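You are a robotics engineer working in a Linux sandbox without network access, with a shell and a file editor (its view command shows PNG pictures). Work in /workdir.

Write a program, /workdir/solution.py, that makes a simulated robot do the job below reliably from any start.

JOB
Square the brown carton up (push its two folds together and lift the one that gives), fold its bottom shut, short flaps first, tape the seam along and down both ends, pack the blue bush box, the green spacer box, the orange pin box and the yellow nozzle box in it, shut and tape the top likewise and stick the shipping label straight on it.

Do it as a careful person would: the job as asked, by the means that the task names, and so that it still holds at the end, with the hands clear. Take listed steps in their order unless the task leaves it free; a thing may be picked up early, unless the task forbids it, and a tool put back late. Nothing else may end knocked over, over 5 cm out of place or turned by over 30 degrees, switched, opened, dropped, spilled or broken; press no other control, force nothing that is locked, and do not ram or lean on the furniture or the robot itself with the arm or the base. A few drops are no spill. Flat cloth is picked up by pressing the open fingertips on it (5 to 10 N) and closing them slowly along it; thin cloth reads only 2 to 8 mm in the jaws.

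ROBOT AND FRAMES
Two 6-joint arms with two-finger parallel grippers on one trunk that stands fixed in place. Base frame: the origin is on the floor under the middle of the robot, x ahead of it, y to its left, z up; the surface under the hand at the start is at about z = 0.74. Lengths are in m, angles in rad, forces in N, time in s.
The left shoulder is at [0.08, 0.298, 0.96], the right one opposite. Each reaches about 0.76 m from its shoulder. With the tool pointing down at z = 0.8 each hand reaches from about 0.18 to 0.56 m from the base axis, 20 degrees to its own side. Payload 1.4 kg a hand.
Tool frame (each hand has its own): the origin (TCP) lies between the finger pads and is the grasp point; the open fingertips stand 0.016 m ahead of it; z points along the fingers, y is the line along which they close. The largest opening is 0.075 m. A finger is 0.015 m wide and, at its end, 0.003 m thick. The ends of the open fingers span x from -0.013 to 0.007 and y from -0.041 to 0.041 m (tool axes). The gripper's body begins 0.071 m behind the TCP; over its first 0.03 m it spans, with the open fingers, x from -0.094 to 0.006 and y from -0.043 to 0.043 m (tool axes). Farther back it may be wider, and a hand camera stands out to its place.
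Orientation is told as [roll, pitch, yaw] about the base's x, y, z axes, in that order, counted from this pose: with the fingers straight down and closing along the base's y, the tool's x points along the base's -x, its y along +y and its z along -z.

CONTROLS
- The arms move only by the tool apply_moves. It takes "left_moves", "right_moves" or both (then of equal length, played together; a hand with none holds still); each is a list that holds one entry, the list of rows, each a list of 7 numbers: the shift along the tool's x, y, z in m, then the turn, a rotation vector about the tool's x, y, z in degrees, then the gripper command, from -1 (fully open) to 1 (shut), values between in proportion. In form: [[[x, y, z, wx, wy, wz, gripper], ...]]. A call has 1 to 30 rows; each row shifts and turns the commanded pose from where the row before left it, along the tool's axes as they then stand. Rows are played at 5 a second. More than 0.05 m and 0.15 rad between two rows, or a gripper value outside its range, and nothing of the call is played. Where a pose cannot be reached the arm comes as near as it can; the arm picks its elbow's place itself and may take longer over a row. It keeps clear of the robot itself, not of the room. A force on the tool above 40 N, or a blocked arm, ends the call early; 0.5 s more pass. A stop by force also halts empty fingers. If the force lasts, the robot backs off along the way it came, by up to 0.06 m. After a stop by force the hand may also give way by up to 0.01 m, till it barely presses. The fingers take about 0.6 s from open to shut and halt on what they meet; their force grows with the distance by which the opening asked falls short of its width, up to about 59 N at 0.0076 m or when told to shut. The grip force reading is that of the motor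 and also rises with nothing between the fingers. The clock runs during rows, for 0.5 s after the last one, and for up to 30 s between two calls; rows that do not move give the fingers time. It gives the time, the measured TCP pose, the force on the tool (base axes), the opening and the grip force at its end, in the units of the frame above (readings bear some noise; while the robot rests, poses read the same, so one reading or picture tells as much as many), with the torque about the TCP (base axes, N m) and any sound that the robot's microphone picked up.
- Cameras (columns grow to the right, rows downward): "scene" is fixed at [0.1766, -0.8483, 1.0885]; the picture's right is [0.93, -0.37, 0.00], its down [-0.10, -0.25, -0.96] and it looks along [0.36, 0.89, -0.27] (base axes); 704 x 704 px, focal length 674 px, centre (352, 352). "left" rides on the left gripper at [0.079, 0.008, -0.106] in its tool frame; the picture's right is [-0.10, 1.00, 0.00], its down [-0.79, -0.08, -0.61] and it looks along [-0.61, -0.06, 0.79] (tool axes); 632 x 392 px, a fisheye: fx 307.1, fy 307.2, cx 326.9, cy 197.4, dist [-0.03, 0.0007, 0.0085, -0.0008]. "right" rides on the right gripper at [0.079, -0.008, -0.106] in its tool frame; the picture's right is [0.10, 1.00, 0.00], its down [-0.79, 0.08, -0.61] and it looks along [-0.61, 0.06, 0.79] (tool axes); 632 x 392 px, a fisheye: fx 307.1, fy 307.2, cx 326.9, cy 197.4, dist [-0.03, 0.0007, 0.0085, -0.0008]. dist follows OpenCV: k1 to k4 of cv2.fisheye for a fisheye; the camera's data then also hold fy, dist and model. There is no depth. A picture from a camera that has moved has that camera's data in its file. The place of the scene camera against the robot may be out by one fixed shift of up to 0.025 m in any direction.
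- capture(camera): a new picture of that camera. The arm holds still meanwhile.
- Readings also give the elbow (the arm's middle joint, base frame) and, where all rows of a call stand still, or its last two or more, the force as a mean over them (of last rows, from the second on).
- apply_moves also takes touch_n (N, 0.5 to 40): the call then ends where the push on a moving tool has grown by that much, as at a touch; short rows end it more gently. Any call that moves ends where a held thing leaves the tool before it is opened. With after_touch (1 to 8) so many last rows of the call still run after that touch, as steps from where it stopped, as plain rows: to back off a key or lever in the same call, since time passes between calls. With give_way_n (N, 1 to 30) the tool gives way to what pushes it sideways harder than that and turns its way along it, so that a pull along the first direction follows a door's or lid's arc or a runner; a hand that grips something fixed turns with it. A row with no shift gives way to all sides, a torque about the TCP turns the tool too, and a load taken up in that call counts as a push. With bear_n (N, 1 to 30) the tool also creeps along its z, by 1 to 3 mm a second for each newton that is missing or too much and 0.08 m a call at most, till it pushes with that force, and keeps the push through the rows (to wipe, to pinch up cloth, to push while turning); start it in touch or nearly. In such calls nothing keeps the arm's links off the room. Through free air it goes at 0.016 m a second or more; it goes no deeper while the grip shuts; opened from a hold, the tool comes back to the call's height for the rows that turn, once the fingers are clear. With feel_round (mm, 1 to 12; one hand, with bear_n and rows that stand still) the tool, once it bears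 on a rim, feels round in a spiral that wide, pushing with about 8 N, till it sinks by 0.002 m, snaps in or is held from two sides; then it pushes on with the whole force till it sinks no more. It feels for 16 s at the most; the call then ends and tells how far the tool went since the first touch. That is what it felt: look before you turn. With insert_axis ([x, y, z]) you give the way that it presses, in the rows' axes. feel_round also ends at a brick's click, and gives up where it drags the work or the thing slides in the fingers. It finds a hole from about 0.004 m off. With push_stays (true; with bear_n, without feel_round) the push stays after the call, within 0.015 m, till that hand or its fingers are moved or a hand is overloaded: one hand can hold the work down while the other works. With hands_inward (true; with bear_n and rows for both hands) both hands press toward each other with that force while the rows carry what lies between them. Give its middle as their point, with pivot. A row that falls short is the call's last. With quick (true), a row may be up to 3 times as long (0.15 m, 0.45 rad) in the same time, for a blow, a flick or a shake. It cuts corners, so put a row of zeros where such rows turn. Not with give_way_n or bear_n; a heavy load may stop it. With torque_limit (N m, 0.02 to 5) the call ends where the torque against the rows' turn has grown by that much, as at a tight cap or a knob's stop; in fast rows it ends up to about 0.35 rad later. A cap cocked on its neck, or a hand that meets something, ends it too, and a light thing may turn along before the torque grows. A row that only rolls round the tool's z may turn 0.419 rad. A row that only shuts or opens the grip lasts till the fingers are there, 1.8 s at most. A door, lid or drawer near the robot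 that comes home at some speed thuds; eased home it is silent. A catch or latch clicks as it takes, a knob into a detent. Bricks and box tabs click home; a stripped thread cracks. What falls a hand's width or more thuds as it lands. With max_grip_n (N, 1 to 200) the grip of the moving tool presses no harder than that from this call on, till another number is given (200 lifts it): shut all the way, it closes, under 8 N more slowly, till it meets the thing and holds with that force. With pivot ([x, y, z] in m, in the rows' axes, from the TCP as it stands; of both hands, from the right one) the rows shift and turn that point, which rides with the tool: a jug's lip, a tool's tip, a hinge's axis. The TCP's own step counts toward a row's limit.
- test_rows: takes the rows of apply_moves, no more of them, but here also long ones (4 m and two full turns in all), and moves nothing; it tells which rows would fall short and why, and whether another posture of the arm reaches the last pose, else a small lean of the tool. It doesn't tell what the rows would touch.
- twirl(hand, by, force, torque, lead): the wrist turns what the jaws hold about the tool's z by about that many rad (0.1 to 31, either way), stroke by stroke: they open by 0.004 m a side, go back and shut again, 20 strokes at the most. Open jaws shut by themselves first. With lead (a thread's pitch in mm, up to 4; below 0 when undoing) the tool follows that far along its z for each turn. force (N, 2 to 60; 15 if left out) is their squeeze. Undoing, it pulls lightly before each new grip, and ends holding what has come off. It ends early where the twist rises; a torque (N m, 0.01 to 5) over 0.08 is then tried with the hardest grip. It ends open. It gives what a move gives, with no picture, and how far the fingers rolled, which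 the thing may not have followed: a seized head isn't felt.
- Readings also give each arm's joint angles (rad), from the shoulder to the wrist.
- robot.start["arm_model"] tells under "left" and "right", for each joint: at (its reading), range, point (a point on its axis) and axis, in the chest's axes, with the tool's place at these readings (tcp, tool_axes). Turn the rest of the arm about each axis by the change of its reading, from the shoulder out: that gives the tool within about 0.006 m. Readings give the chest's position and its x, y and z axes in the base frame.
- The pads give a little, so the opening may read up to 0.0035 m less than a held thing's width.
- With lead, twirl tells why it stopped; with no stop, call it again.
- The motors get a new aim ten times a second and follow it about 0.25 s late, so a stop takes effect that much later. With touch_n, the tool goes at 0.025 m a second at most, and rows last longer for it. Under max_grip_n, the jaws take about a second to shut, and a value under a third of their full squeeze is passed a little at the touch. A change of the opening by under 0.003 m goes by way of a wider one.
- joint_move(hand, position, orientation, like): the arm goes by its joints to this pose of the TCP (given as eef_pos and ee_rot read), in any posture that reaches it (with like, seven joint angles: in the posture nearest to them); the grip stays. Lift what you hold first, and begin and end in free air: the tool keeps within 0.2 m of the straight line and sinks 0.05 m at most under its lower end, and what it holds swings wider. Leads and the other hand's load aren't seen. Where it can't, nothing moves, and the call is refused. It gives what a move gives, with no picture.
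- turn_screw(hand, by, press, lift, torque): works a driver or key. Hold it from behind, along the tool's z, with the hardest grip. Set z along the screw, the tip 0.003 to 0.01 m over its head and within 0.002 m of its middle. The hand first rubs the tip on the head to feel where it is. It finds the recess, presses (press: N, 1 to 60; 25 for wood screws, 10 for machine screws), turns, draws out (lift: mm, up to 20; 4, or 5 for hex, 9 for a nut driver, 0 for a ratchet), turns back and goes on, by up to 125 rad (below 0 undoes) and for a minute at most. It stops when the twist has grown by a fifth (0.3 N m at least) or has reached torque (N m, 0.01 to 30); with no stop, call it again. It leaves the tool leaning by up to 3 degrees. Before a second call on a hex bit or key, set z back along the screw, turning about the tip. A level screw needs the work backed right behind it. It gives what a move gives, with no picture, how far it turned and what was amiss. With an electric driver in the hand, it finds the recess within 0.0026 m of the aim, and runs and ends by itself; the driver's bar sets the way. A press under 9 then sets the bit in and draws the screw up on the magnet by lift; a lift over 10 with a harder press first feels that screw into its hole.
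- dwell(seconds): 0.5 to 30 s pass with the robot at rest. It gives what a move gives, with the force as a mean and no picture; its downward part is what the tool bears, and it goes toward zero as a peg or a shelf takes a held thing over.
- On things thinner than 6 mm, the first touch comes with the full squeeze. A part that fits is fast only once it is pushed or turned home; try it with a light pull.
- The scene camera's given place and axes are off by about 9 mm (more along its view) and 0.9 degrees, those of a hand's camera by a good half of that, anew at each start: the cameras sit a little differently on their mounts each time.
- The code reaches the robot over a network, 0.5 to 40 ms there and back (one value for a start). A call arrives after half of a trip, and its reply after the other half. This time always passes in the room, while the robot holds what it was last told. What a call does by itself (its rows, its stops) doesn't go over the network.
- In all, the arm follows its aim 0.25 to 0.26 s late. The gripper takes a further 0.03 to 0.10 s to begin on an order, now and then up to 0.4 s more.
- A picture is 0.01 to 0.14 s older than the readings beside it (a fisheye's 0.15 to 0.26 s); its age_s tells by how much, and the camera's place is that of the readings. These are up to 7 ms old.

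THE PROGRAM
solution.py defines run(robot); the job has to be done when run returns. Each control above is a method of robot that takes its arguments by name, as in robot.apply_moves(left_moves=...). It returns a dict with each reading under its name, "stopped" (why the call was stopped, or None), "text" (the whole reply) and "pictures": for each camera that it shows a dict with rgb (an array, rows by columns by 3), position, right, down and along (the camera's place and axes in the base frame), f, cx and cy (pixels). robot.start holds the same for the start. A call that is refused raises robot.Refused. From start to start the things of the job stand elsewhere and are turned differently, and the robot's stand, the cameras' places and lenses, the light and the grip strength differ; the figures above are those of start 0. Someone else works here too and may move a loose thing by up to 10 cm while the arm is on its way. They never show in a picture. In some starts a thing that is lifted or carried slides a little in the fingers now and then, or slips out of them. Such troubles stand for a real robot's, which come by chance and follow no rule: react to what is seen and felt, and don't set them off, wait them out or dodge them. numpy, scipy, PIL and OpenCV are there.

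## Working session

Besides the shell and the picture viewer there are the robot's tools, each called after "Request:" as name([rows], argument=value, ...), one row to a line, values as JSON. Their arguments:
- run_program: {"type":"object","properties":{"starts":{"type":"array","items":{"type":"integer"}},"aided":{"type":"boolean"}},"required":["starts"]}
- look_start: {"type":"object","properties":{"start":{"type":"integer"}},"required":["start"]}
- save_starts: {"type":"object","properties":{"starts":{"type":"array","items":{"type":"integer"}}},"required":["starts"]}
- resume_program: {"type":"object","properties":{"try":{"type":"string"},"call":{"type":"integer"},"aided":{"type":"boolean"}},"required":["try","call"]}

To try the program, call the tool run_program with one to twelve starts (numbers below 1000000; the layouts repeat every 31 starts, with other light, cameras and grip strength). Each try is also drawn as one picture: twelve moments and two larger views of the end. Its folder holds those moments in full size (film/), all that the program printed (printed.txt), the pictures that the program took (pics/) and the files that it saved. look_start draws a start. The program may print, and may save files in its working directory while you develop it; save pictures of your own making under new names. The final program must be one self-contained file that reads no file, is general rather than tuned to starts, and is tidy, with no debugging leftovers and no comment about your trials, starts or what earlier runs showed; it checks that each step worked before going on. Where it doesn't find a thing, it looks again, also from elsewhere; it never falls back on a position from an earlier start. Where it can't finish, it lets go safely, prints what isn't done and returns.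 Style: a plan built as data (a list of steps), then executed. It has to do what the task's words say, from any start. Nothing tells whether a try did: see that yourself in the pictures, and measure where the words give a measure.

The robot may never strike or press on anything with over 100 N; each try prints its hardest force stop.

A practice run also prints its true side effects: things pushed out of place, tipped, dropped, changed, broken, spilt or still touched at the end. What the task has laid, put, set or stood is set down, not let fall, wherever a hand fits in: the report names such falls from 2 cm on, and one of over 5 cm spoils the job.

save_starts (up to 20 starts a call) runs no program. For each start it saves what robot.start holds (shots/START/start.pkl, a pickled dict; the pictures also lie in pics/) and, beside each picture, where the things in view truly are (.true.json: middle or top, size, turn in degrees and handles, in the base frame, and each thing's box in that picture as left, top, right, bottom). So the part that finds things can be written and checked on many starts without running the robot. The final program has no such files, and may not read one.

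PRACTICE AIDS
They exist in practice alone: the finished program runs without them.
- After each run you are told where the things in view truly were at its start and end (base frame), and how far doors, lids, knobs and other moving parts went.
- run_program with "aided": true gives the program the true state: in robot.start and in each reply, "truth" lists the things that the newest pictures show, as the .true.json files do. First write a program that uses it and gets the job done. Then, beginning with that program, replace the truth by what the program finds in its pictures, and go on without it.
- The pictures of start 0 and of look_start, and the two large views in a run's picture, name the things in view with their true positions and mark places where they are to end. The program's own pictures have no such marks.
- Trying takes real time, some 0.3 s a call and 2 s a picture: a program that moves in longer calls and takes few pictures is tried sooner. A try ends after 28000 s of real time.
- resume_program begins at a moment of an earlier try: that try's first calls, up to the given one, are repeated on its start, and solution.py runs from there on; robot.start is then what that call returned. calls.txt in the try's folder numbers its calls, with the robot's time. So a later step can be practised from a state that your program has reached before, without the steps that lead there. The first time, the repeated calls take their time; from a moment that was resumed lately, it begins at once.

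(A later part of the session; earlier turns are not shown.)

View /workdir/m.png

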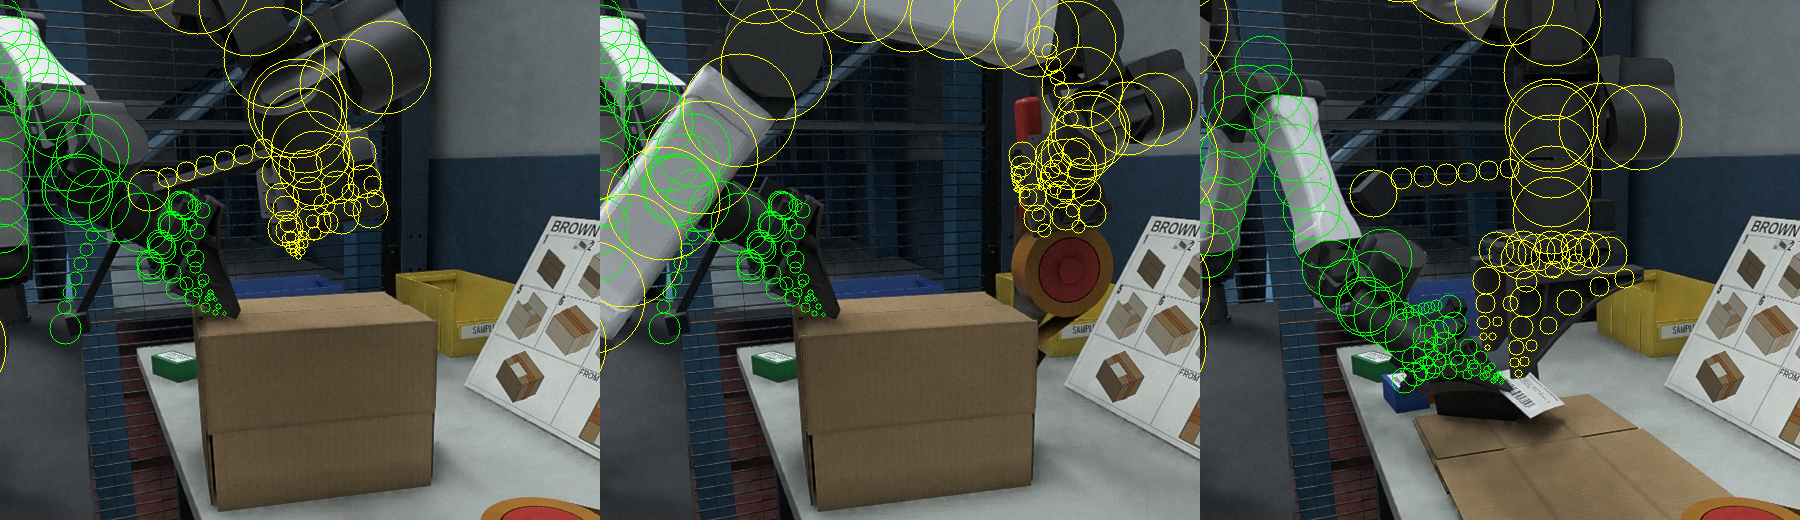

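```bash
cd /workdir && ls && cat src/a_motion.py && cat src/b_camera.py
```

```text
__pycache__
dev.py
g.py
kin0.py
lay.py
m.png
m1.png
m2.png
mont.py
pics
runs
shots
solution.py
src
start0
t1.py
t2.py
t3.py
t4.py
t5.py
t6.py
tr.py
v.sh
z.png
import cv2
import numpy as np
from scipy import ndimage
from scipy.optimize import least_squares
from scipy.spatial.transform import Rotation

HANDS = ("left", "right")
SIDE = {"left": 1.0, "right": -1.0}
TABLE = 0.74
EX, EY, EZ = np.eye(3)
DOWN = np.diag([-1.0, 1.0, -1.0])
OPENING = 0.075
WRIST = np.array([-0.044, 0.0, -0.1663])
UPPER_ARM, FOREARM, WRIST_LINK, BEND = 0.264, 0.2522, 0.074, 0.24
JOINT_RANGE = np.array([[-2.58, 2.58], [-1.536, 2.059], [0.035, 3.054],
                        [-1.536, 1.536], [0.035, 3.107], [-2.059, 2.059]])
STIFFNESS = np.array([325.0, 320.0, 320.0, 13.5, 13.5, 11.0])
TIP = np.array([-0.002, 0.0, 0.016])


class Failed(Exception):
    """A step could not be done."""


def vec(*values):
    return np.array(values, float)


def unit(v):
    v = np.asarray(v, float)
    return v / np.linalg.norm(v)


def turn(axis, degrees):
    return Rotation.from_rotvec(unit(axis) * np.radians(degrees)).as_matrix()


def rotvec(matrix):
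    return Rotation.from_matrix(matrix).as_rotvec()


def wrap(degrees, period=360.0):
    return (degrees + period / 2) % period - period / 2


class Pose:
    """A rigid placement; `a @ b` chains placements or maps points."""

    def __init__(self, p=(0, 0, 0), R=None):
        self.p = np.array(p, float)
        self.R = np.eye(3) if R is None else np.array(R, float)

    def __matmul__(self, other):
        if isinstance(other, Pose):
            return Pose(self.p + self.R @ other.p, self.R @ other.R)
        return np.asarray(other, float) @ self.R.T + self.p

    def inv(self):
        return Pose(-self.R.T @ self.p, self.R.T)

    def moved(self, shift):
        return Pose(self.p + shift, self.R)

    def ahead(self, distance):
        return self.moved(self.R[:, 2] * distance)

    def turned(self, axis, degrees, about=None):
        about = self.p if about is None else np.asarray(about, float)
        R = turn(axis, degrees)
        return Pose(about + R @ (self.p - about), R @ self.R)

    def toward(self, other, share):
        step = Rotation.from_rotvec(share * rotvec(self.R.T @ other.R)).as_matrix()
        return Pose(self.p + share * (other.p - self.p), self.R @ step)

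    def apart(self, other):
        return np.linalg.norm(other.p - self.p), np.linalg.norm(rotvec(self.R.T @ other.R))

    @property
    def yaw(self):
        return np.degrees(np.arctan2(self.R[1, 0], self.R[0, 0]))


def tool_axes(along, closing):
    """Tool orientation with the fingers pointing `along` and tool y near `closing`."""
    z = unit(along)
    y = unit(np.asarray(closing, float) - z * np.dot(closing, z))
    return np.column_stack([np.cross(y, z), y, z])


def hanging(yaw=0.0, lean=0.0):
    """Fingers down, tips leaning ahead by `lean`, the whole turned by `yaw`."""
    return turn(EZ, yaw) @ turn(EY, -lean) @ DOWN


def shoulder(hand):
    return vec(0.06, 0.3 * SIDE[hand], 0.96)


def bearing(hand, point):
    d = np.asarray(point)[:2] - shoulder(hand)[:2]
    return np.degrees(np.arctan2(d[1], d[0]))


def arm_posture(hand, pose):
    """Joint angles, room left to the nearest joint end (rad) and the arm's joint points."""
    wrist = pose @ WRIST
    d = wrist - shoulder(hand)
    azimuth = np.arctan2(d[1], d[0])
    out = vec(np.cos(azimuth), np.sin(azimuth), 0)
    across = vec(-out[1], out[0], 0)
    z = pose.R[:, 2]
    swing = np.arcsin(np.clip(z @ across, -1, 1))
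    pitch = np.arctan2(z[2], z @ out)
    link = out * np.cos(pitch) + EZ * np.sin(pitch)
    normal = np.cross(across, link)
    roll = np.arctan2(np.cross(normal, pose.R[:, 0]) @ z, normal @ pose.R[:, 0])
    root = shoulder(hand) + 0.02 * out
    end = wrist - WRIST_LINK * link
    r, h = (end - root) @ out, (end - root)[2]
    cosine = (r * r + h * h - UPPER_ARM ** 2 - FOREARM ** 2) / (2 * UPPER_ARM * FOREARM)
    elbow = np.arccos(np.clip(cosine, -1, 1))
    rise = np.arctan2(h, r) + np.arctan2(FOREARM * np.sin(elbow), UPPER_ARM + FOREARM * np.cos(elbow))
    q = vec(-SIDE[hand] * azimuth, np.pi / 2 - rise, elbow + BEND, rise - elbow - pitch - BEND,
            np.pi / 2 + SIDE[hand] * swing, -SIDE[hand] * roll)
    room = min(np.min(q - JOINT_RANGE[:, 0]), np.min(JOINT_RANGE[:, 1] - q), 2.0 * (0.985 - cosine))
    joints = [root, root + UPPER_ARM * (out * np.cos(rise) + EZ * np.sin(rise)), end, wrist]
    return q, room, joints


def arm_pose(hand, q):
    """The tool pose at the given joint angles."""
    lean = np.degrees(np.pi - q[1] - q[2] - q[3])
    R = hanging(np.degrees(-SIDE[hand] * q[0]), lean)
    out = turn(EZ, np.degrees(-SIDE[hand] * q[0])) @ EX
    wrist = shoulder(hand) + 0.02 * out + WRIST_LINK * R[:, 2]
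    for length, rise in ((UPPER_ARM, np.pi / 2 - q[1]), (FOREARM, np.pi / 2 - q[1] - q[2] + BEND)):
        wrist += length * (out * np.cos(rise) + EZ * np.sin(rise))
    R = R @ turn(EX, -SIDE[hand] * np.degrees(q[4] - np.pi / 2)) @ turn(EZ, -SIDE[hand] * np.degrees(q[5]))
    return Pose(wrist - R @ WRIST, R)


def joint_room(hand, pose):
    return arm_posture(hand, pose)[1]


def within_reach(hand, pose):
    """The pose itself or, turned as little as need be about the fingertips, one that the arm can take."""
    q, room, _ = arm_posture(hand, pose)
    if room > 0.02:
        return pose
    low, high = JOINT_RANGE[:, 0] + vec(0.03, 0.03, 0.44, 0.03, 0.03, 0.03), JOINT_RANGE[:, 1] - 0.03

    def misses(angles):
        other = arm_pose(hand, angles)
        return np.r_[other @ TIP - pose @ TIP, 0.03 * rotvec(pose.R.T @ other.R)]

    return arm_pose(hand, least_squares(misses, np.clip(q, low + 0.01, high - 0.01), bounds=(low, high),
                                        max_nfev=15).x)


def loaded(hand, pose, force, at=None, moment=(0, 0, 0)):
    """The pose to command so that the soft arm stands at `pose` while it exerts a force at a point."""
    pose = within_reach(hand, pose)
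    q = arm_posture(hand, pose)[0]
    lever = TIP if at is None else pose.inv() @ at
    nudged = [arm_pose(hand, q + step) for step in 1e-4 * np.eye(6)]
    torque = vec(*[(n @ lever - pose @ lever) @ force + rotvec(n.R @ pose.R.T) @ moment for n in nudged])
    return arm_pose(hand, q + torque / 1e-4 / STIFFNESS)


def fingertip(point, axes, across=0.0):
    """The tool pose that puts the fingers' end, `across` off their middle, on a point."""
    return Pose(point - axes @ (TIP + across * EY), axes)


def chain(start, end, count):
    return np.linspace(start, end, count)


def gripper_balls(gap):
    """Balls (x, y, z, radius in tool axes) that fill the gripper and its camera."""
    balls = [chain((-0.044, 0, -0.10, 0.031), (-0.044, 0, -0.166, 0.033), 4),
             chain((-0.01, 0, -0.135, 0.008), (0.07, 0, -0.128, 0.008), 6), [(0.09, 0, -0.118, 0.017)]]
    balls += [chain((-0.08, y, -0.071, 0.015), (-0.008, y, -0.071, 0.015), 4) for y in (-0.03, 0, 0.03)]
    for side in (-1, 1):
        for x, z, r in ((-0.002, 0.013, 0.003), (-0.007, 0.004, 0.004), (0.001, 0.004, 0.004), (-0.012, -0.008, 0.005),
                        (0, -0.008, 0.006), (-0.025, -0.023, 0.007), (-0.003, -0.024, 0.009), (-0.005, -0.043, 0.012),
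                        (-0.04, -0.04, 0.01), (-0.065, -0.05, 0.008), (-0.086, -0.055, 0.008)):
            balls.append([(x, side * (gap / 2 + r), z, r)])
    return np.vstack(balls)


def arm_balls(hand, pose, gap):
    """Balls (base frame) that fill the whole arm."""
    root, elbow, end, wrist = arm_posture(hand, pose)[2]
    motor = unit(np.cross(wrist - end, np.cross(EZ, root - shoulder(hand))))
    bend = unit(np.cross(end - elbow, np.cross(EZ, root - shoulder(hand))))
    balls = gripper_balls(gap)
    balls[:, :3] = pose @ balls[:, :3]
    links = ((wrist, end, 0.036, 3), (wrist + 0.04 * motor, wrist + 0.07 * motor, 0.034, 2),
             (end, elbow + 0.06 * bend, 0.036, 8), (elbow, root, 0.042, 7))
    return np.vstack([balls] + [chain((*a, r), (*b, r), n) for a, b, r, n in links])


class Arms:
    """Turns absolute tool poses into the rows that the robot plays."""

    def __init__(self, robot):
        self.robot = robot
        self.last = robot.start
        self.aim = {h: self.pose(h) for h in HANDS}
        self.gap = {h: self.width(h) for h in HANDS}

    def pose(self, hand):
        R = Rotation.from_euler("xyz", self.last[hand + "_ee_rot"]).as_matrix()
        return Pose(self.last[hand + "_eef_pos"], R @ DOWN)

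    def width(self, hand):
        return self.last[hand + "_gripper_width"]

    def force(self, hand):
        return np.array(self.last.get(hand + "_mean force", self.last[hand + "_contact_force"]))

    def play(self, legs, speed=0.2, spin=40.0, **options):
        """Each leg names a pose and/or a gap ("left_gap") per hand, and may set speed, spin or rows."""
        hands = [h for h in HANDS if any(h in leg or h + "_gap" in leg for leg in legs)]
        at, gap = dict(self.aim), dict(self.gap)
        track = []
        for leg in legs:
            count = leg.get("rows", 1)
            for h in hands:
                far, angle = at[h].apart(leg.get(h, at[h]))
                count = max(count, far / min(0.048, leg.get("speed", speed) / 5),
                            angle / min(0.145, np.radians(leg.get("spin", spin)) / 5))
            count = int(np.ceil(count - 1e-6))
            for h in hands:
                gap[h] = leg.get(h + "_gap", gap[h])
            for i in range(1, count + 1):
                track.append({h: (within_reach(h, at[h].toward(leg.get(h, at[h]), i / count)), gap[h])
                              for h in hands})
            at = {h: leg.get(h, at[h]) for h in HANDS}
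        for first in range(0, len(track), 30):
            rows = {h: [] for h in hands}
            aim = dict(self.aim)
            for moment in track[first:first + 30]:
                for h in hands:
                    pose, opening = moment[h]
                    step = aim[h].inv() @ pose
                    grip = float(np.clip(1 - 2 * opening / OPENING, -1, 1))
                    rows[h].append([*step.p.tolist(), *np.degrees(rotvec(step.R)).tolist(), grip])
                    aim[h], self.gap[h] = pose, opening
            self.last = self.robot.apply_moves(**{h + "_moves": [rows[h]] for h in hands}, **options)
            self.aim = aim
            if self.last["stopped"] or "out of reach" in self.last["text"]:
                self.settle(*hands)
                return self.last["stopped"] or "out of reach"
        return None

    def settle(self, *hands):
        """Take the measured poses for the commanded ones."""
        for h in hands:
            self.aim[h] = self.pose(h)

    def go(self, hand, *poses, gap=None, **options):
        legs = [{hand: pose} for pose in poses] or [{hand: self.aim[hand]}]
        if gap is not None:
            legs[0][hand + "_gap"] = gap
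        return self.play(legs, **options)

    def swing(self, speed=0.3, spin=42.0, **goals):
        """Free move along straight lines in joint space; `goals` as in a leg."""
        ends = {h: (arm_posture(h, self.aim[h])[0], arm_posture(h, within_reach(h, goals[h]))[0])
                for h in HANDS if h in goals}
        count = max(2, int(np.ceil(max(np.abs(b - a).max() for a, b in ends.values()) / 0.11)))
        legs = [{**goals, **{h: arm_pose(h, a + (b - a) * i / count) for h, (a, b) in ends.items()}}
                for i in range(1, count + 1)]
        return self.play(legs, speed=speed, spin=spin)


class View:
    """One picture with its camera model; `pose` maps camera axes (right, down, along) to the base."""

    def __init__(self, picture):
        self.rgb = np.asarray(picture["rgb"])
        axes = np.column_stack([picture["right"], picture["down"], picture["along"]])
        self.pose = Pose(picture["position"], Rotation.from_matrix(axes).as_matrix())
        self.focal = vec(picture["f"], picture.get("fy", picture["f"]))
        self.centre = vec(picture["cx"], picture["cy"]) - 0.5
        self.dist = picture.get("dist")

    def _bend(self, theta):
        return theta * (1 + sum(k * theta ** (2 * i + 2) for i, k in enumerate(self.dist)))

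    def project(self, points, pose=None):
        c = (pose or self.pose).inv() @ points
        if self.dist is None:
            return c[..., :2] / np.maximum(c[..., 2:], 1e-3) * self.focal + self.centre
        r = np.linalg.norm(c[..., :2], axis=-1, keepdims=True) + 1e-12
        return c[..., :2] / r * self._bend(np.arctan2(r, c[..., 2:])) * self.focal + self.centre

    def rays(self, pixels):
        m = (np.asarray(pixels, float) - self.centre) / self.focal
        r = np.linalg.norm(m, axis=-1, keepdims=True) + 1e-12
        theta = np.arctan(r)
        if self.dist is not None:
            theta = r.copy()
            for _ in range(6):
                theta += r - self._bend(theta)
        return np.concatenate([m / r * np.sin(theta), np.cos(theta)], -1) @ self.pose.R.T

    def on_level(self, pixels, z):
        d = self.rays(pixels)
        return self.pose.p + d * (z - self.pose.p[2]) / np.minimum(d[..., 2:], -1e-3)

    def inside(self, pixels, margin=2):
        h, w = self.rgb.shape[:2]
        ok = np.all((pixels >= margin) & (pixels <= vec(w - 1 - margin, h - 1 - margin)), -1)
        if self.dist is not None:
            ok &= np.linalg.norm(pixels - self.centre, axis=-1) < 1.03 * self.focal[0]
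        return ok
```

```bash
cd /workdir && cat dev.py g.py t3.py tr.py lay.py v.sh; cat solution.py; ls runs
```

```text
import glob, os, sys, time, pickle
for _f in sorted(glob.glob('/workdir/src/*.py')):
    exec(compile(open(_f).read(), _f, 'exec'))
np.set_printoptions(precision=3,suppress=True,linewidth=170)
class Log:
    def __init__(s,robot,A): s.robot,s.A,s.n=robot,A,0
    def snap(s,cam,tag=''):
        r=s.robot.capture(camera=cam); p=r['pictures'][cam]
        name='%02d_%s%s'%(s.n,cam,tag); s.n+=1
        pickle.dump(dict(pic=p,truth=r.get('truth'),last={k:v for k,v in s.A.last.items() if k not in('pictures','truth')}),open(name+'.pkl','wb'))
        cv2.imwrite(name+'.png',p['rgb'][...,::-1]); s.truth=r.get('truth'); return p
    def show(s,tag='',hands=HANDS):
        A=s.A; o='%s t=%.0f'%(tag,A.last['t'])
        for h in hands:
            m=A.pose(h); o+=' |%s p%s e%s r%s F%s w%.1f'%(h[0],np.round(m.p*1000).astype(int),np.round((m.p-A.aim[h].p)*1000).astype(int),np.round(np.degrees(rotvec(m.R@A.aim[h].R.T))).astype(int),np.round(A.force(h)).astype(int),A.width(h)*1000)
        print(o,A.last['stopped'] or '')
    def carton(s,tag=''):
        T={x['name']:x for x in s.A.last.get('truth') or []}
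        o=tag+' '
        for n,x in T.items():
            if n=='brown carton inside': o+='in%s y%s '%(x['top'],x['yaw'])
            elif n=='brown carton': o+='c%s t%s '%(x['centre'],x['tilt'])
        o+=' '.join('%s=%.0f'%(''.join(w[0] for w in n.split()[2:]),x['now']) for n,x in sorted(T.items()) if 'now' in x)
        print(o)
_play=Arms.play
def _checked(self,legs,**k):
    for leg in legs:
        for h in HANDS:
            if h in leg and joint_room(h,leg[h])<0.0:
                a=leg[h].apart(within_reach(h,leg[h]))
                if a[1]>.1 or a[0]>.006: print('UNREACH',h,leg[h].p,np.round(a,3))
    r=_play(self,legs,**k)
    for l in self.last['text'].split('\n'):
        if not l.startswith(('left_','right_','t:','chest','stops so')) and 'joints allow' not in l: print('   NOTE',l[:200])
    return r
Arms.play=_checked
def load(f):
    d=pickle.load(open(f,'rb'))
    class R: start=d['last']
    return View(d['pic']),Arms(R),{x['name']:x for x in d['truth'] or []}
def draw(im,v,pts,col=(0,255,0),s=1,closed=False,pose=None):
    pts=np.array(pts,float)
    if closed: pts=np.vstack([pts,pts[:1]])
    P=np.vstack([np.linspace(a,b,12) for a,b in zip(pts[:-1],pts[1:])])
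    uv=(v.project(P,pose)+.5)*s-.5
    cv2.polylines(im,[np.round(np.clip(uv,-5000,5000)*8).astype(np.int32)],False,col,1,cv2.LINE_AA,3)
def canvas(v,s=1): return cv2.resize(np.ascontiguousarray(v.rgb[...,::-1]),None,fx=s,fy=s,interpolation=cv2.INTER_CUBIC)
def ang(A,n):
    v=[x['now'] for x in A.last['truth'] if x['name'].endswith(n)]
    return v[0] if v else None
def watch(A,n,ts):
    o=[ang(A,n)]
    for t in ts:
        A.last=A.robot.dwell(seconds=t); o.append(ang(A,n))
    print('watch',n,ts,o)
HIST=[]
_p2=Arms.play
def _logged(self,legs,**k):
    r=_p2(self,legs,**k)
    HIST.append(dict(aim={h:(p.p,p.R) for h,p in self.aim.items()},last={k:v for k,v in self.last.items() if k!='pictures'}))
    pickle.dump(HIST,open('hist.pk','wb')); return r
Arms.play=_logged
def true_carton(A,z=.923):
    T={x['name'][13:]:x for x in A.last['truth'] if x['name'].startswith('brown')}
    l,r=vec(*T['left wall']['centre']),vec(*T['right wall']['centre']); d=l-r
    return Pose(vec(*((l+r)/2)[:2],z),turn(EZ,wrap(np.degrees(np.arctan2(d[1],d[0])),180)))
def true_carton(A,z=.923):
    T={x['name'][13:]:x for x in A.last['truth'] if x['name'].startswith('brown')}
    if 'inside' in T: return Pose(vec(*T['inside']['top'][:2],z),turn(EZ,wrap(T['inside']['yaw'],180)))
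    return Pose(vec(*((vec(*T['']['centre'])+T['back wall']['centre'])/2)[:2],z),turn(EZ,wrap(T['']['yaw'],180)))
from dev import *
ROL=vec(.235,-.033,0); COM=vec(.10,.01,0)
def gun(p,heading,tilt,side=0):
    t=turn(EZ,heading)@EX; R=np.column_stack([-EZ,-t,np.cross(EZ,t)]); R=turn(t,side)@turn(np.cross(EZ,t),tilt)@R
    return Pose(vec(*p)-R@ROL,R)
gr=Pose([.035,0,-.008],hanging(0,30))
def roll(K,u,z,tilt,F=(0,0,0),y=0,side=0):
    g=K@gun([u,y,z],180,tilt,side); W=vec(0,0,5.)
    return loaded('right',g@gr,K.R@vec(*F)+W,g@ROL,np.cross(g@COM-g@ROL,W))
def gs(A,K,t=''):
    x=[x for x in A.last['truth'] if 'gun' in x['name']]
    o=''
    if x and 'handles' in x[0]:
        x=x[0]; d=K.R.T@(np.array(x['centre'])-x['handles'][0]); o='T%s '%x['tilt']+'c%s side %.1f tilt %.1f'%(K.inv()@x['centre'],np.degrees(np.arcsin(d[1]/np.linalg.norm(d))),np.degrees(np.arctan2(d[0],-d[2]))-10.4)
    print(t,'roller',K.inv()@((A.pose('right')@gr.inv())@ROL),np.round(K.R.T@A.force('right')),o,A.last['stopped'] or '')
def strad(C,z,u=-.1,lean=55,y=0): return C@fingertip(vec(u,y,z),hanging(0,lean))
def true_gun(A):
    x=[x for x in A.last['truth'] if 'gun' in x['name']][0]; G=A.pose('right')@gr.inv()
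    def mk(v): return Pose(G.p+v[:3],Rotation.from_rotvec(v[3:]).as_matrix()@G.R)
    def f(v):
        g=mk(v); r=[(g@vec(.0934,.017,0)-x['centre'])/.0003,[(np.degrees(np.arccos(g.R[2,2]))-x['tilt'])/.3,wrap(g.yaw-x['yaw'])/.3*min(1,3*np.hypot(*g.R[:2,0]))],v[:3]/.01,v[3:]/.03]
        if 'handles' in x: r.append((g.p-x['handles'][0])/.0003)
        return np.concatenate(r)
    return mk(least_squares(f,np.zeros(6)).x)
def gs(A,K,t=''):
    g=K.inv()@true_gun(A); m=K.inv()@A.pose('right')@gr.inv()
    f=lambda g:'%s side %.1f head %.1f tilt %.0f'%(np.round(1000*(g@ROL)),np.degrees(np.arcsin(g.R[2,2])),np.degrees(np.arcsin(g.R[0,2])),np.degrees(np.arctan2(g.R[0,0],-g.R[2,0])))
    print(t,'read',f(m),'| true',f(g),np.round(K.R.T@A.force('right')),A.last['stopped'] or '')
from dev import *
def clamp(h,c,half,phi,sig,cam,yaw=0):
    n=-SIDE[h]*EY; d=vec(np.sin(np.radians(phi)),0,-np.cos(np.radians(phi)))
    z=np.sin(np.radians(sig))*n+np.cos(np.radians(sig))*d
    R=tool_axes(z,np.cross(n,d))
    if R[:,0]@n*cam<0: R=R@turn(EZ,180)
    return Pose(c,turn(EZ,yaw))@fingertip(-n*half,R)
if __name__=='__main__':
  for half,zs in ((.1235,(.83,.91,.88)),(.0885,(.88,.93,.86)),(.0885,(.86,.88,.79))):
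    for x,y,yaw in ((.38,-.1,0),(.43,-.1,0),(.43,-.1,-15),(.38,-.15,-20),(.43,0,0)):
      o=''
      for h in HANDS:
        for cam in (1,-1):
          best=max((min(joint_room(h,clamp(h,vec(x,y,z),half,p-45*i,s,cam,yaw)) for i,z in enumerate(zs)),s,p) for s in (55,65,75) for p in range(30,131,10))
          o+=' %s%+d %.2f s%d p%d'%(h[0],cam,*best)
      print(half,zs[0],x,y,yaw,o)
import json,pickle,numpy as np
def truth(s):
    seen={}
    for c in ['scene','right','left']:
        t=json.load(open(f'shots/{s}/pics/000_{c}.true.json'))
        for k,v in t.items():
            if isinstance(v,list):
                for x in v: seen[x['name']]=x
    return seen
def start(s): return pickle.load(open(f'shots/{s}/start.pkl','rb'))
from tr import *
import cv2,sys
S=200
def px(x,y): return (int(150-y*S),int(200-x*S))
ims=[]
col={'blue':(255,80,0),'green':(0,160,0),'orange':(0,128,255),'yellow':(0,220,220)}
for s in range(31):
    T=truth(s); im=np.full((205,320,3),255,np.uint8)
    for x in (.2,.4,.6): cv2.line(im,px(x,.7),px(x,-.8),(225,225,225))
    for y in (-.6,-.3,0,.3,.6): cv2.line(im,px(0,y),px(1,y),(225,225,225))
    for n,x in T.items():
        if 'size' not in x or 'inside' in n or n=='brown carton': continue
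        c=x.get('centre',x.get('top')); 
        sz=x['size']; a=np.radians(x.get('yaw',0)); R=np.array([[np.cos(a),-np.sin(a)],[np.sin(a),np.cos(a)]])
        if 'carton' in n: continue
        P=np.array([[1,1],[1,-1],[-1,-1],[-1,1]])*np.array(sz[:2])/2@R.T+c[:2]
        cv2.polylines(im,[np.array([px(*p) for p in P])],True,col.get(n.split()[0],(0,0,0)))
    x=T.get('brown carton')
    if x:
        a=np.radians(x['yaw']+90); R=np.array([[np.cos(a),-np.sin(a)],[np.sin(a),np.cos(a)]])
        P=np.array([[.136,.12],[.136,-.29],[-.136,-.29],[-.136,.12]])@R.T+x['centre'][:2]
        cv2.polylines(im,[np.array([px(*p) for p in P])],True,(30,80,140))
    cv2.putText(im,str(s),(3,200),0,.5,(0,0,255)); ims.append(im)
ims+=[np.zeros_like(im)]*4
cv2.imwrite('m.png',np.vstack([np.hstack(ims[i:i+5]) for i in range(0,35,5)]))
#!/bin/bash
# v.sh cols width crop glob... (latest run)
d=$(ls -d /workdir/runs/* | tail -1); [ -n "$RUN" ] && d=$(ls -d /workdir/runs/$RUN*); cd $d
c=$1; w=$2; crop=$3; shift 3; fs=""
for g in "$@"; do for f in $g; do if [[ $f == *scene* && $crop != - ]]; then fs="$fs $f@$crop"; else fs="$fs $f"; fi; done; done
python3 /workdir/mont.py $c $w $fs
import sys; sys.path.insert(0,'/workdir')
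from dev import *
P=lambda x,y,z,yaw=0,lean=0,roll=0:Pose([x,y,z],turn(EX,roll)@hanging(yaw,lean))
S=[(P(.27,.26,1.0),P(.27,-.14,1.0)),(P(.29,.07,1.0,-10),P(.29,-.46,1.0)),
   (P(.42,.2,.98,-75,0),P(.42,-.32,.98,75,0)),(P(.5,.1,.96,-25,20),P(.5,-.2,.96,15,20)),
   (P(.36,.0,.94,60,10),P(.38,-.3,.94,-70,10)),(P(.40,.12,.95,-10,10,-35),P(.40,-.28,.95,0,10,35)),
   (P(.28,.36,1.2,10,65),P(.28,-.28,1.22,10,65))]
def run(robot):
    A=Arms(robot); L=Log(robot,A)
    for l,r in S:
        A.swing(left=l,right=r)
        if l is not S[-1][0]: L.snap('left'); L.snap('right')
    L.snap('scene')
if __name__=='__main__':
    from tr import *
    print([(joint_room('left',l).round(2),joint_room('right',r).round(2)) for l,r in S])
    c=np.array([start(s)['pictures']['scene']['position'] for s in range(31)]); print(c.min(0),c.max(0),c.mean(0))
    c=np.array([start(s)['left_eef_pos']+start(s)['right_eef_pos'] for s in range(31)]); print(c.min(0),c.max(0),c.mean(0))
003_start0
004_start0
005_start0
006_start0
007_start0
008_start0
009_start0
010_start0
011_start0
012_start0
013_start0
014_start0
015_start0
016_start0
017_start0
018_start0
019_start0
020_start0
021_start0
022_start0
023_start0
024_start0
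025_start0
026_start0
027_start0
028_start0
029_start0
030_start0
031_start0
032_start0
033_start0
034_start0
035_start0
036_start0
037_start0
038_start0
039_start0
040_start0
041_start0
042_start0
043_start17
043_start22
043_start24
043_start26
043_start3
043_start6
```

```bash
cd /workdir && for r in 009 010 011 022 030 031 032 033 034; do echo "=== $r"; cat runs/${r}_start0/solution.py | grep -v '^import\|^from'; tail -1 runs/${r}_start0/calls.txt; done
```

```text
=== 009
def tip(p,R,y=0): return Pose(p-R@vec(0,y,.016),R)
def run(robot):
    A=Arms(robot); L=Log(robot,A)
    RL=lambda t:turn(EX,-t)@hanging(0,2); RR=lambda t:turn(EX,t)@hanging(0,2)
    X=.425; g=.016
    ang=lambda:[x['now'] for x in A.last['truth'] if x['name'].endswith('right wall')][0]
    A.swing(left=tip([X,.087,.82],RL(25)),right=tip([X,-.345,.82],RR(25),g/2+.003),left_gap=0,right_gap=g)
    A.play([dict(left=tip([X,.087,.739],RL(25)),right=tip([X,-.345,.750],RR(25),g/2+.003))],speed=.08); L.show()
    l=tip([X,.068,.739],RL(25)); r=tip([X,-.33,.750],RR(25),g/2+.003)
    A.play([dict(left=l,right=r)],speed=.03); L.show(); L.carton(); L.snap('right');L.snap('left')
    for i in range(1,9):
        s=A.play([dict(left=l.turned(EX,-3*i,l@WRIST).moved([0,-.003*i,-.000*i]),right=r.turned(EX,3*i,r@WRIST).moved([0,.003*i,.002*i]))],speed=.03); L.show(str(ang()))
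        if ang()>10 or s: break
    L.snap('scene');L.carton()
    if ang()<4: return
    def at(a,r=.158): 
        return dict(left=tip([X,.068,.741],RL(25)),right=tip([X,-.167-r*np.cos(np.radians(a)),.738+r*np.sin(np.radians(a))],RR(min(35,20+a)),g/2+.003))
    A.play([at(a) for a in (max(ang(),30),max(ang(),45))],speed=.08); L.show(); L.carton(); L.snap('scene')
    A.play([at(a) for a in (60,75,90)],speed=.08); L.show(); L.carton(); L.snap('scene')
    A.play([at(a) for a in (75,60,45)],speed=.08); L.carton(); L.snap('scene')
20 22.2 s capture
=== 010
def tip(p,R,y=0): return Pose(p-R@vec(0,y,.016),R)
def run(robot):
    A=Arms(robot); L=Log(robot,A)
    A.play([dict(right=A.aim['right'].moved([0,0,.05]),left=A.aim['left'].moved([0,.015,.02]))],speed=.05); A.settle(*HANDS); L.carton('released')
    A.last=robot.dwell(seconds=4); L.carton(); L.snap('scene')
    T={x['name']:x for x in L.truth}; a=np.radians(T['brown carton right wall']['now']); c=T['brown carton']['centre']
    ztop=.7435+.17*np.sin(a)+.0035; yt=c[1]-.17*np.cos(a)
    A.go('left',A.aim['left'].moved([0,0,.19]).turned(EY,-15))
    A.swing(left=tip([.45,yt+.05,ztop+.03],hanging(-20,20)),right=tip([.34,yt-.03,ztop+.03],hanging(0,20)),right_gap=0)
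    # top long flap: fold by pushing with the right tip
    def fl(b,r=.06): return tip([.398-r*np.cos(np.radians(b))-.003*np.sin(np.radians(b)),yt-.06,ztop-r*np.sin(np.radians(b))],hanging(0,20+b*.45))
    A.go('left',tip([.45,yt+.09,ztop+.0],hanging(-20,20)))
    for top in (30,60,90,120):
        A.go('right',*[fl(b) for b in range(0,top+1,15)],speed=.08); L.carton('at %d'%top)
        A.go('right',*[fl(b) for b in range(top,-16,-15)],speed=.08); L.carton('back')
        L.snap('scene')
    A.last=robot.dwell(seconds=4); L.carton()
37 54.4 s dwell
=== 011
def run(robot):
    A=Arms(robot); L=Log(robot,A)
    A.play([dict(right=A.aim['right'].moved([0,0.012,.014]),left=A.aim['left'].moved([0,.02,.05])),dict(left=A.aim['left'].moved([0,.15,.2]))],speed=.1); L.show(); L.carton()
    P=A.aim['right']
    def at(a): return P.moved([0,-.175*np.cos(np.radians(a)),.175*(np.sin(np.radians(a))-1)])
    for a in (100,110,120,130):
        A.go('right',at(a),speed=.08); L.show(str(ang(A,'right wall')),['right'])
    L.snap('scene')
    A.go('right',A.aim['right'].moved([0,0,.1]),speed=.24)
    watch(A,'right wall',[.5,.5,.5,.5,1,1,2,2,4,8]); L.carton(); L.snap('scene')
36 53.2 s capture
=== 022
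def both(c,half,rot,yaw,F=0):
    o={}
    for h in HANDS:
        P=clamp(h,vec(*c),half,70-rot,60,1,yaw)
        o[h]=loaded(h,P,turn(EZ,yaw)@EY*-SIDE[h]*F) if F else P
    return o
def run(robot):
    A=Arms(robot); L=Log(robot,A)
    c=(.445,-.093,.835)
    A.go('right',A.aim['right'].moved([-.03,-.25,.05]))
    A.swing(**both((.445,-.093,.92),.17,0,-5),left_gap=.05,right_gap=.05)
    A.play([both(c,.16,0,-3),both(c,.12,0,-3)],speed=.08); L.show(); L.carton()
    A.play([both(c,.12,0,-3,8)],speed=.05); L.show(); L.carton(); L.snap('scene')
    A.play([both((.42,-.1,.90),.12,15,-12,8),both((.42,-.1,.93),.12,30,-15,8),both((.42,-.1,.93),.12,45,-15,8)],speed=.1); L.show(); L.carton(); L.snap('scene')
    A.play([both((.42,-.1,z),.12,r,-15,8) for r,z in ((60,.93),(75,.92),(90,.90))],speed=.1); L.show(); L.carton(); L.snap('scene')
    A.play([both((.42,-.1,.876),.12,90,-15,8)],speed=.05); L.show(); L.carton()
    A.play([both((.42,-.1,.876),.12,90,-15),both((.42,-.1,.876),.15,90,-15)],speed=.08); L.carton(); L.snap('scene')
    watch(A,'right wall',[1,3])
49 74.7 s dwell
=== 030
C=Pose([.409,-.135,.923],turn(EZ,-8))
def pin(a,lean=60): return C@Pose([-.098,.087,.066],hanging(0,lean)).turned(EX,a,[0,.085,.0035])
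P=lambda u,z,l,y=-.02:C@fingertip(vec(u,y,z),hanging(0,l))
def run(robot):
    A=Arms(robot); L=Log(robot,A); a=lambda:ang(A,'right bottom flap')
    A.swing(left=pin(0).ahead(-.06),left_gap=.04,right=P(-.075,.13,20),right_gap=0)
    A.play([dict(left=pin(0)),dict(left_gap=0,rows=3)],speed=.1); L.carton()
    A.go('right',P(-.075,.04,5),P(-.08,-.02,3),P(-.09,-.045,0),speed=.1); L.show(str(a()),['right']); L.snap('scene')
    for F in (0,4,8,14):
        A.go('right',loaded('right',P(-.11,-.05,-3),C.R@vec(-F,0,0)),speed=.05); L.show(str(a()),['right'])
    L.snap('scene')
    A.go('right',P(-.09,-.045,0),P(-.07,-.02,3),P(-.075,.06,10)); L.carton('rest')
    L.snap('scene')
if __name__=='__main__':
    for l in (50,60,70,80): print(l,[joint_room('left',pin(a,l)).round(2) for a in (0,20,40,65)],[joint_room('left',pin(a,l).moved([0,0,-.085])).round(2) for a in (0,20,40,65)])
    print([joint_room('right',x) for x in (P(-.075,.13,20),P(-.075,.04,5),P(-.11,-.05,-3))])
77 122.1 s capture
=== 031
C=Pose([.404,-.129,.923],turn(EZ,-9))
def pin(a,lean=75): return C@Pose([-.098,.087,.066],hanging(0,lean)).turned(EX,a,[0,.085,.0035])
P=lambda u,z,l,y=-.03:C@fingertip(vec(u,y,z),hanging(0,l))
def push(a,u=0.03,r=.06):
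    a=np.radians(a); return C@fingertip(vec(u,-.085+r*np.sin(a)-.006*np.cos(a),.0035+r*np.cos(a)+.004*np.sin(a)),turn(EX,25)@hanging(0,20))
def run(robot):
    A=Arms(robot); L=Log(robot,A); A.gap['right']=0
    A.play([dict(left_gap=.02,rows=2),dict(left=pin(0),right=P(.06,.07,20)),dict(left_gap=0,rows=3),dict(right=P(.06,-.006,20))],speed=.1); L.carton()
    for a in (20,35):
        A.go('left',pin(a-8),pin(a),speed=.1); L.carton(); L.show()
    L.snap('scene')
    A.play([dict(right=P(.06,.12,25)),dict(left=pin(50)),dict(left=pin(65),right=P(.03,.13,25,-.12))]); L.carton(); L.show()
    A.go('right',push(-20),push(0),push(20),push(45),push(70),push(90),speed=.1); L.carton(); L.show()
    L.snap('scene');L.snap('left')
if __name__=='__main__':
    print([joint_room('left',pin(a)).round(2) for a in (0,20,40,65,80,90)])
    print([joint_room('right',x) for x in (P(.06,.07,20),P(.06,.12,25),P(.03,.13,25,-.12),push(-20),push(90))])
85 134.6 s capture
=== 032
C=Pose([.404,-.129,.923],turn(EZ,-9))
def pin(a,lean=75): return C@Pose([-.098,.087,.066],hanging(0,lean)).turned(EX,a,[0,.085,.0035])
def push(C,h,a,u=-0.02,r=.058):
    s=SIDE[h]; a=np.radians(a); return C@fingertip(vec(u,s*(.085-r*np.sin(a)+.006*np.cos(a)),.0035+r*np.cos(a)+.004*np.sin(a)),turn(EX,-s*50)@hanging(0,20))
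def strad(C,z,u=-.1,lean=45): return C@fingertip(vec(u,0,z),hanging(0,lean))
def run(robot):
    A=Arms(robot); L=Log(robot,A); A.gap['right']=0; A.gap['left']=0
    A.go('left',pin(75),pin(85),speed=.1); L.carton()
    A.play([dict(left=pin(65)),dict(left=pin(48)),dict(left_gap=.03,rows=2),dict(left=pin(48).ahead(-.06))],speed=.1); L.carton()
    K=true_carton(A); print(K.p,K.yaw)
    A.go('left',pin(0,60).ahead(-.06).moved([0,.06,.03]),gap=0)
    A.swing(left=push(K,'left',-20),right=push(K,'right',-20).moved([0,0,.06]))
    A.play([dict(left=push(K,'left',a),right=push(K,'right',b)) for a,b in ((10,-20),(40,0),(55,20),(65,45),(78,70),(92,92))],speed=.1); L.carton(); L.show()
    L.snap('scene')
    A.play([{h:push(K,h,a) for h in HANDS} for a in (60,30,0)]); L.carton()
    K=true_carton(A); print(K.p,K.yaw)
    A.play([dict(left=push(K,'left',0).moved([0,0,.06]),right=push(K,'right',0).moved([0,-.05,.06]))])
    A.swing(left=strad(K,.09),left_gap=.075,right=Pose([.40,-.46,.9],hanging(10,30)),right_gap=.06)
    A.go('left',strad(K,.002),speed=.08); L.carton(); L.show()
    A.go('left',loaded('left',strad(K,.005),vec(0,0,-10)),speed=.08); L.carton(); L.show()
    K=true_carton(A); print(K.p,K.yaw)
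    L.snap('scene');L.snap('left');L.snap('right')
if __name__=='__main__':
    print([[joint_room(h,push(C,h,a)).round(2) for a in (-20,40,90)] for h in HANDS])
    print([joint_room('left',strad(C,z)).round(2) for z in (0.09,0,-.086)])
93 152.3 s apply_moves
=== 033
def push(C,h,a,u=-0.02,r=.058):
    s=SIDE[h]; a=np.radians(a); return C@fingertip(vec(u,s*(.085-r*np.sin(a)+.006*np.cos(a)),.0035+r*np.cos(a)+.004*np.sin(a)),turn(EX,-s*50)@hanging(0,20))
def strad(C,z,u=-.1,lean=55,y=0): return C@fingertip(vec(u,y,z),hanging(0,lean))
ROL=vec(.235,-.033,0)
def gun(p,heading,tilt,side=0):
    t=turn(EZ,heading)@EX; R=np.column_stack([-EZ,-t,np.cross(EZ,t)]); R=turn(t,side)@turn(np.cross(EZ,t),tilt)@R
    return Pose(vec(*p)-R@ROL,R)
gr=Pose([.035,0,-.008],hanging(0,30))
G=Pose([.385,-.489,.769],turn(EZ,10))
def run(robot):
    A=Arms(robot); L=Log(robot,A); A.gap['right']=0; A.gap['left']=0
    K=true_carton(A); print(K.p,K.yaw)
    A.play([{h:loaded(h,push(K,h,92),vec(0,0,-12)) for h in HANDS}],speed=.05); L.carton(); L.show()
    A.go('left',push(K,'left',60),push(K,'left',30),push(K,'left',30).moved([0,0,.06]))
    A.swing(left=strad(K,.11,y=.02),left_gap=.075)
    A.go('left',strad(K,.05,y=.015),strad(K,.002),loaded('left',strad(K,.003),vec(0,0,-14)),speed=.08); L.carton(); L.show()
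    A.go('right',push(K,'right',80),push(K,'right',30).moved([0,-.03,.03])); L.carton()
    L.snap('scene');L.snap('left')
    A.swing(right=(G@gr).moved([0,0,.12]),right_gap=.06)
    A.play([dict(right=G@gr),dict(right_gap=0,rows=5),dict(right=(G@gr).moved([0,0,.2]))],speed=.12); L.show()
if __name__=='__main__':
    K=Pose([.403,-.134,.923],turn(EZ,-8))
    for u,z in ((.14,-.05),(.14,0),(.12,.02),(.06,.02),(0,.02),(-.06,.02),(-.12,.02),(-.136,-.05)):
        print(u,z,[t for t in range(-60,91,5) if joint_room('right',K@gun([u,0,z],180,t,4)@gr)>0.02])
97 162.9 s apply_moves
=== 034
def run(robot):
    A=Arms(robot); L=Log(robot,A); A.gap['right']=0
    A.aim['right']=(Pose([.385,-.489,.769],turn(EZ,10))@gr).moved([0,0,.2])
    K=true_carton(A)
    A.swing(right=roll(K,.15,.08,40,y=-.2)); A.swing(right=roll(K,.18,.03,15)); gs(A,K)
    A.go('right',roll(K,.165,-.05,8),speed=.08); gs(A,K); L.snap('scene')
    A.go('right',roll(K,.133,-.05,5),roll(K,.135,-.05,5,(-5,0,0)),speed=.04); gs(A,K); L.carton(); L.snap('scene'); L.snap('right')
    A.go('right',roll(K,.135,.0,8,(-5,0,0)),speed=.04); gs(A,K); L.snap('scene')
    A.go('right',roll(K,.131,.014,12,(-4,0,-4)),roll(K,.12,.018,15,(0,0,-6)),roll(K,.05,.018,20,(0,0,-6)),speed=.04); gs(A,K); L.carton(); L.snap('scene'); L.snap('right')
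109 177.9 s capture
```

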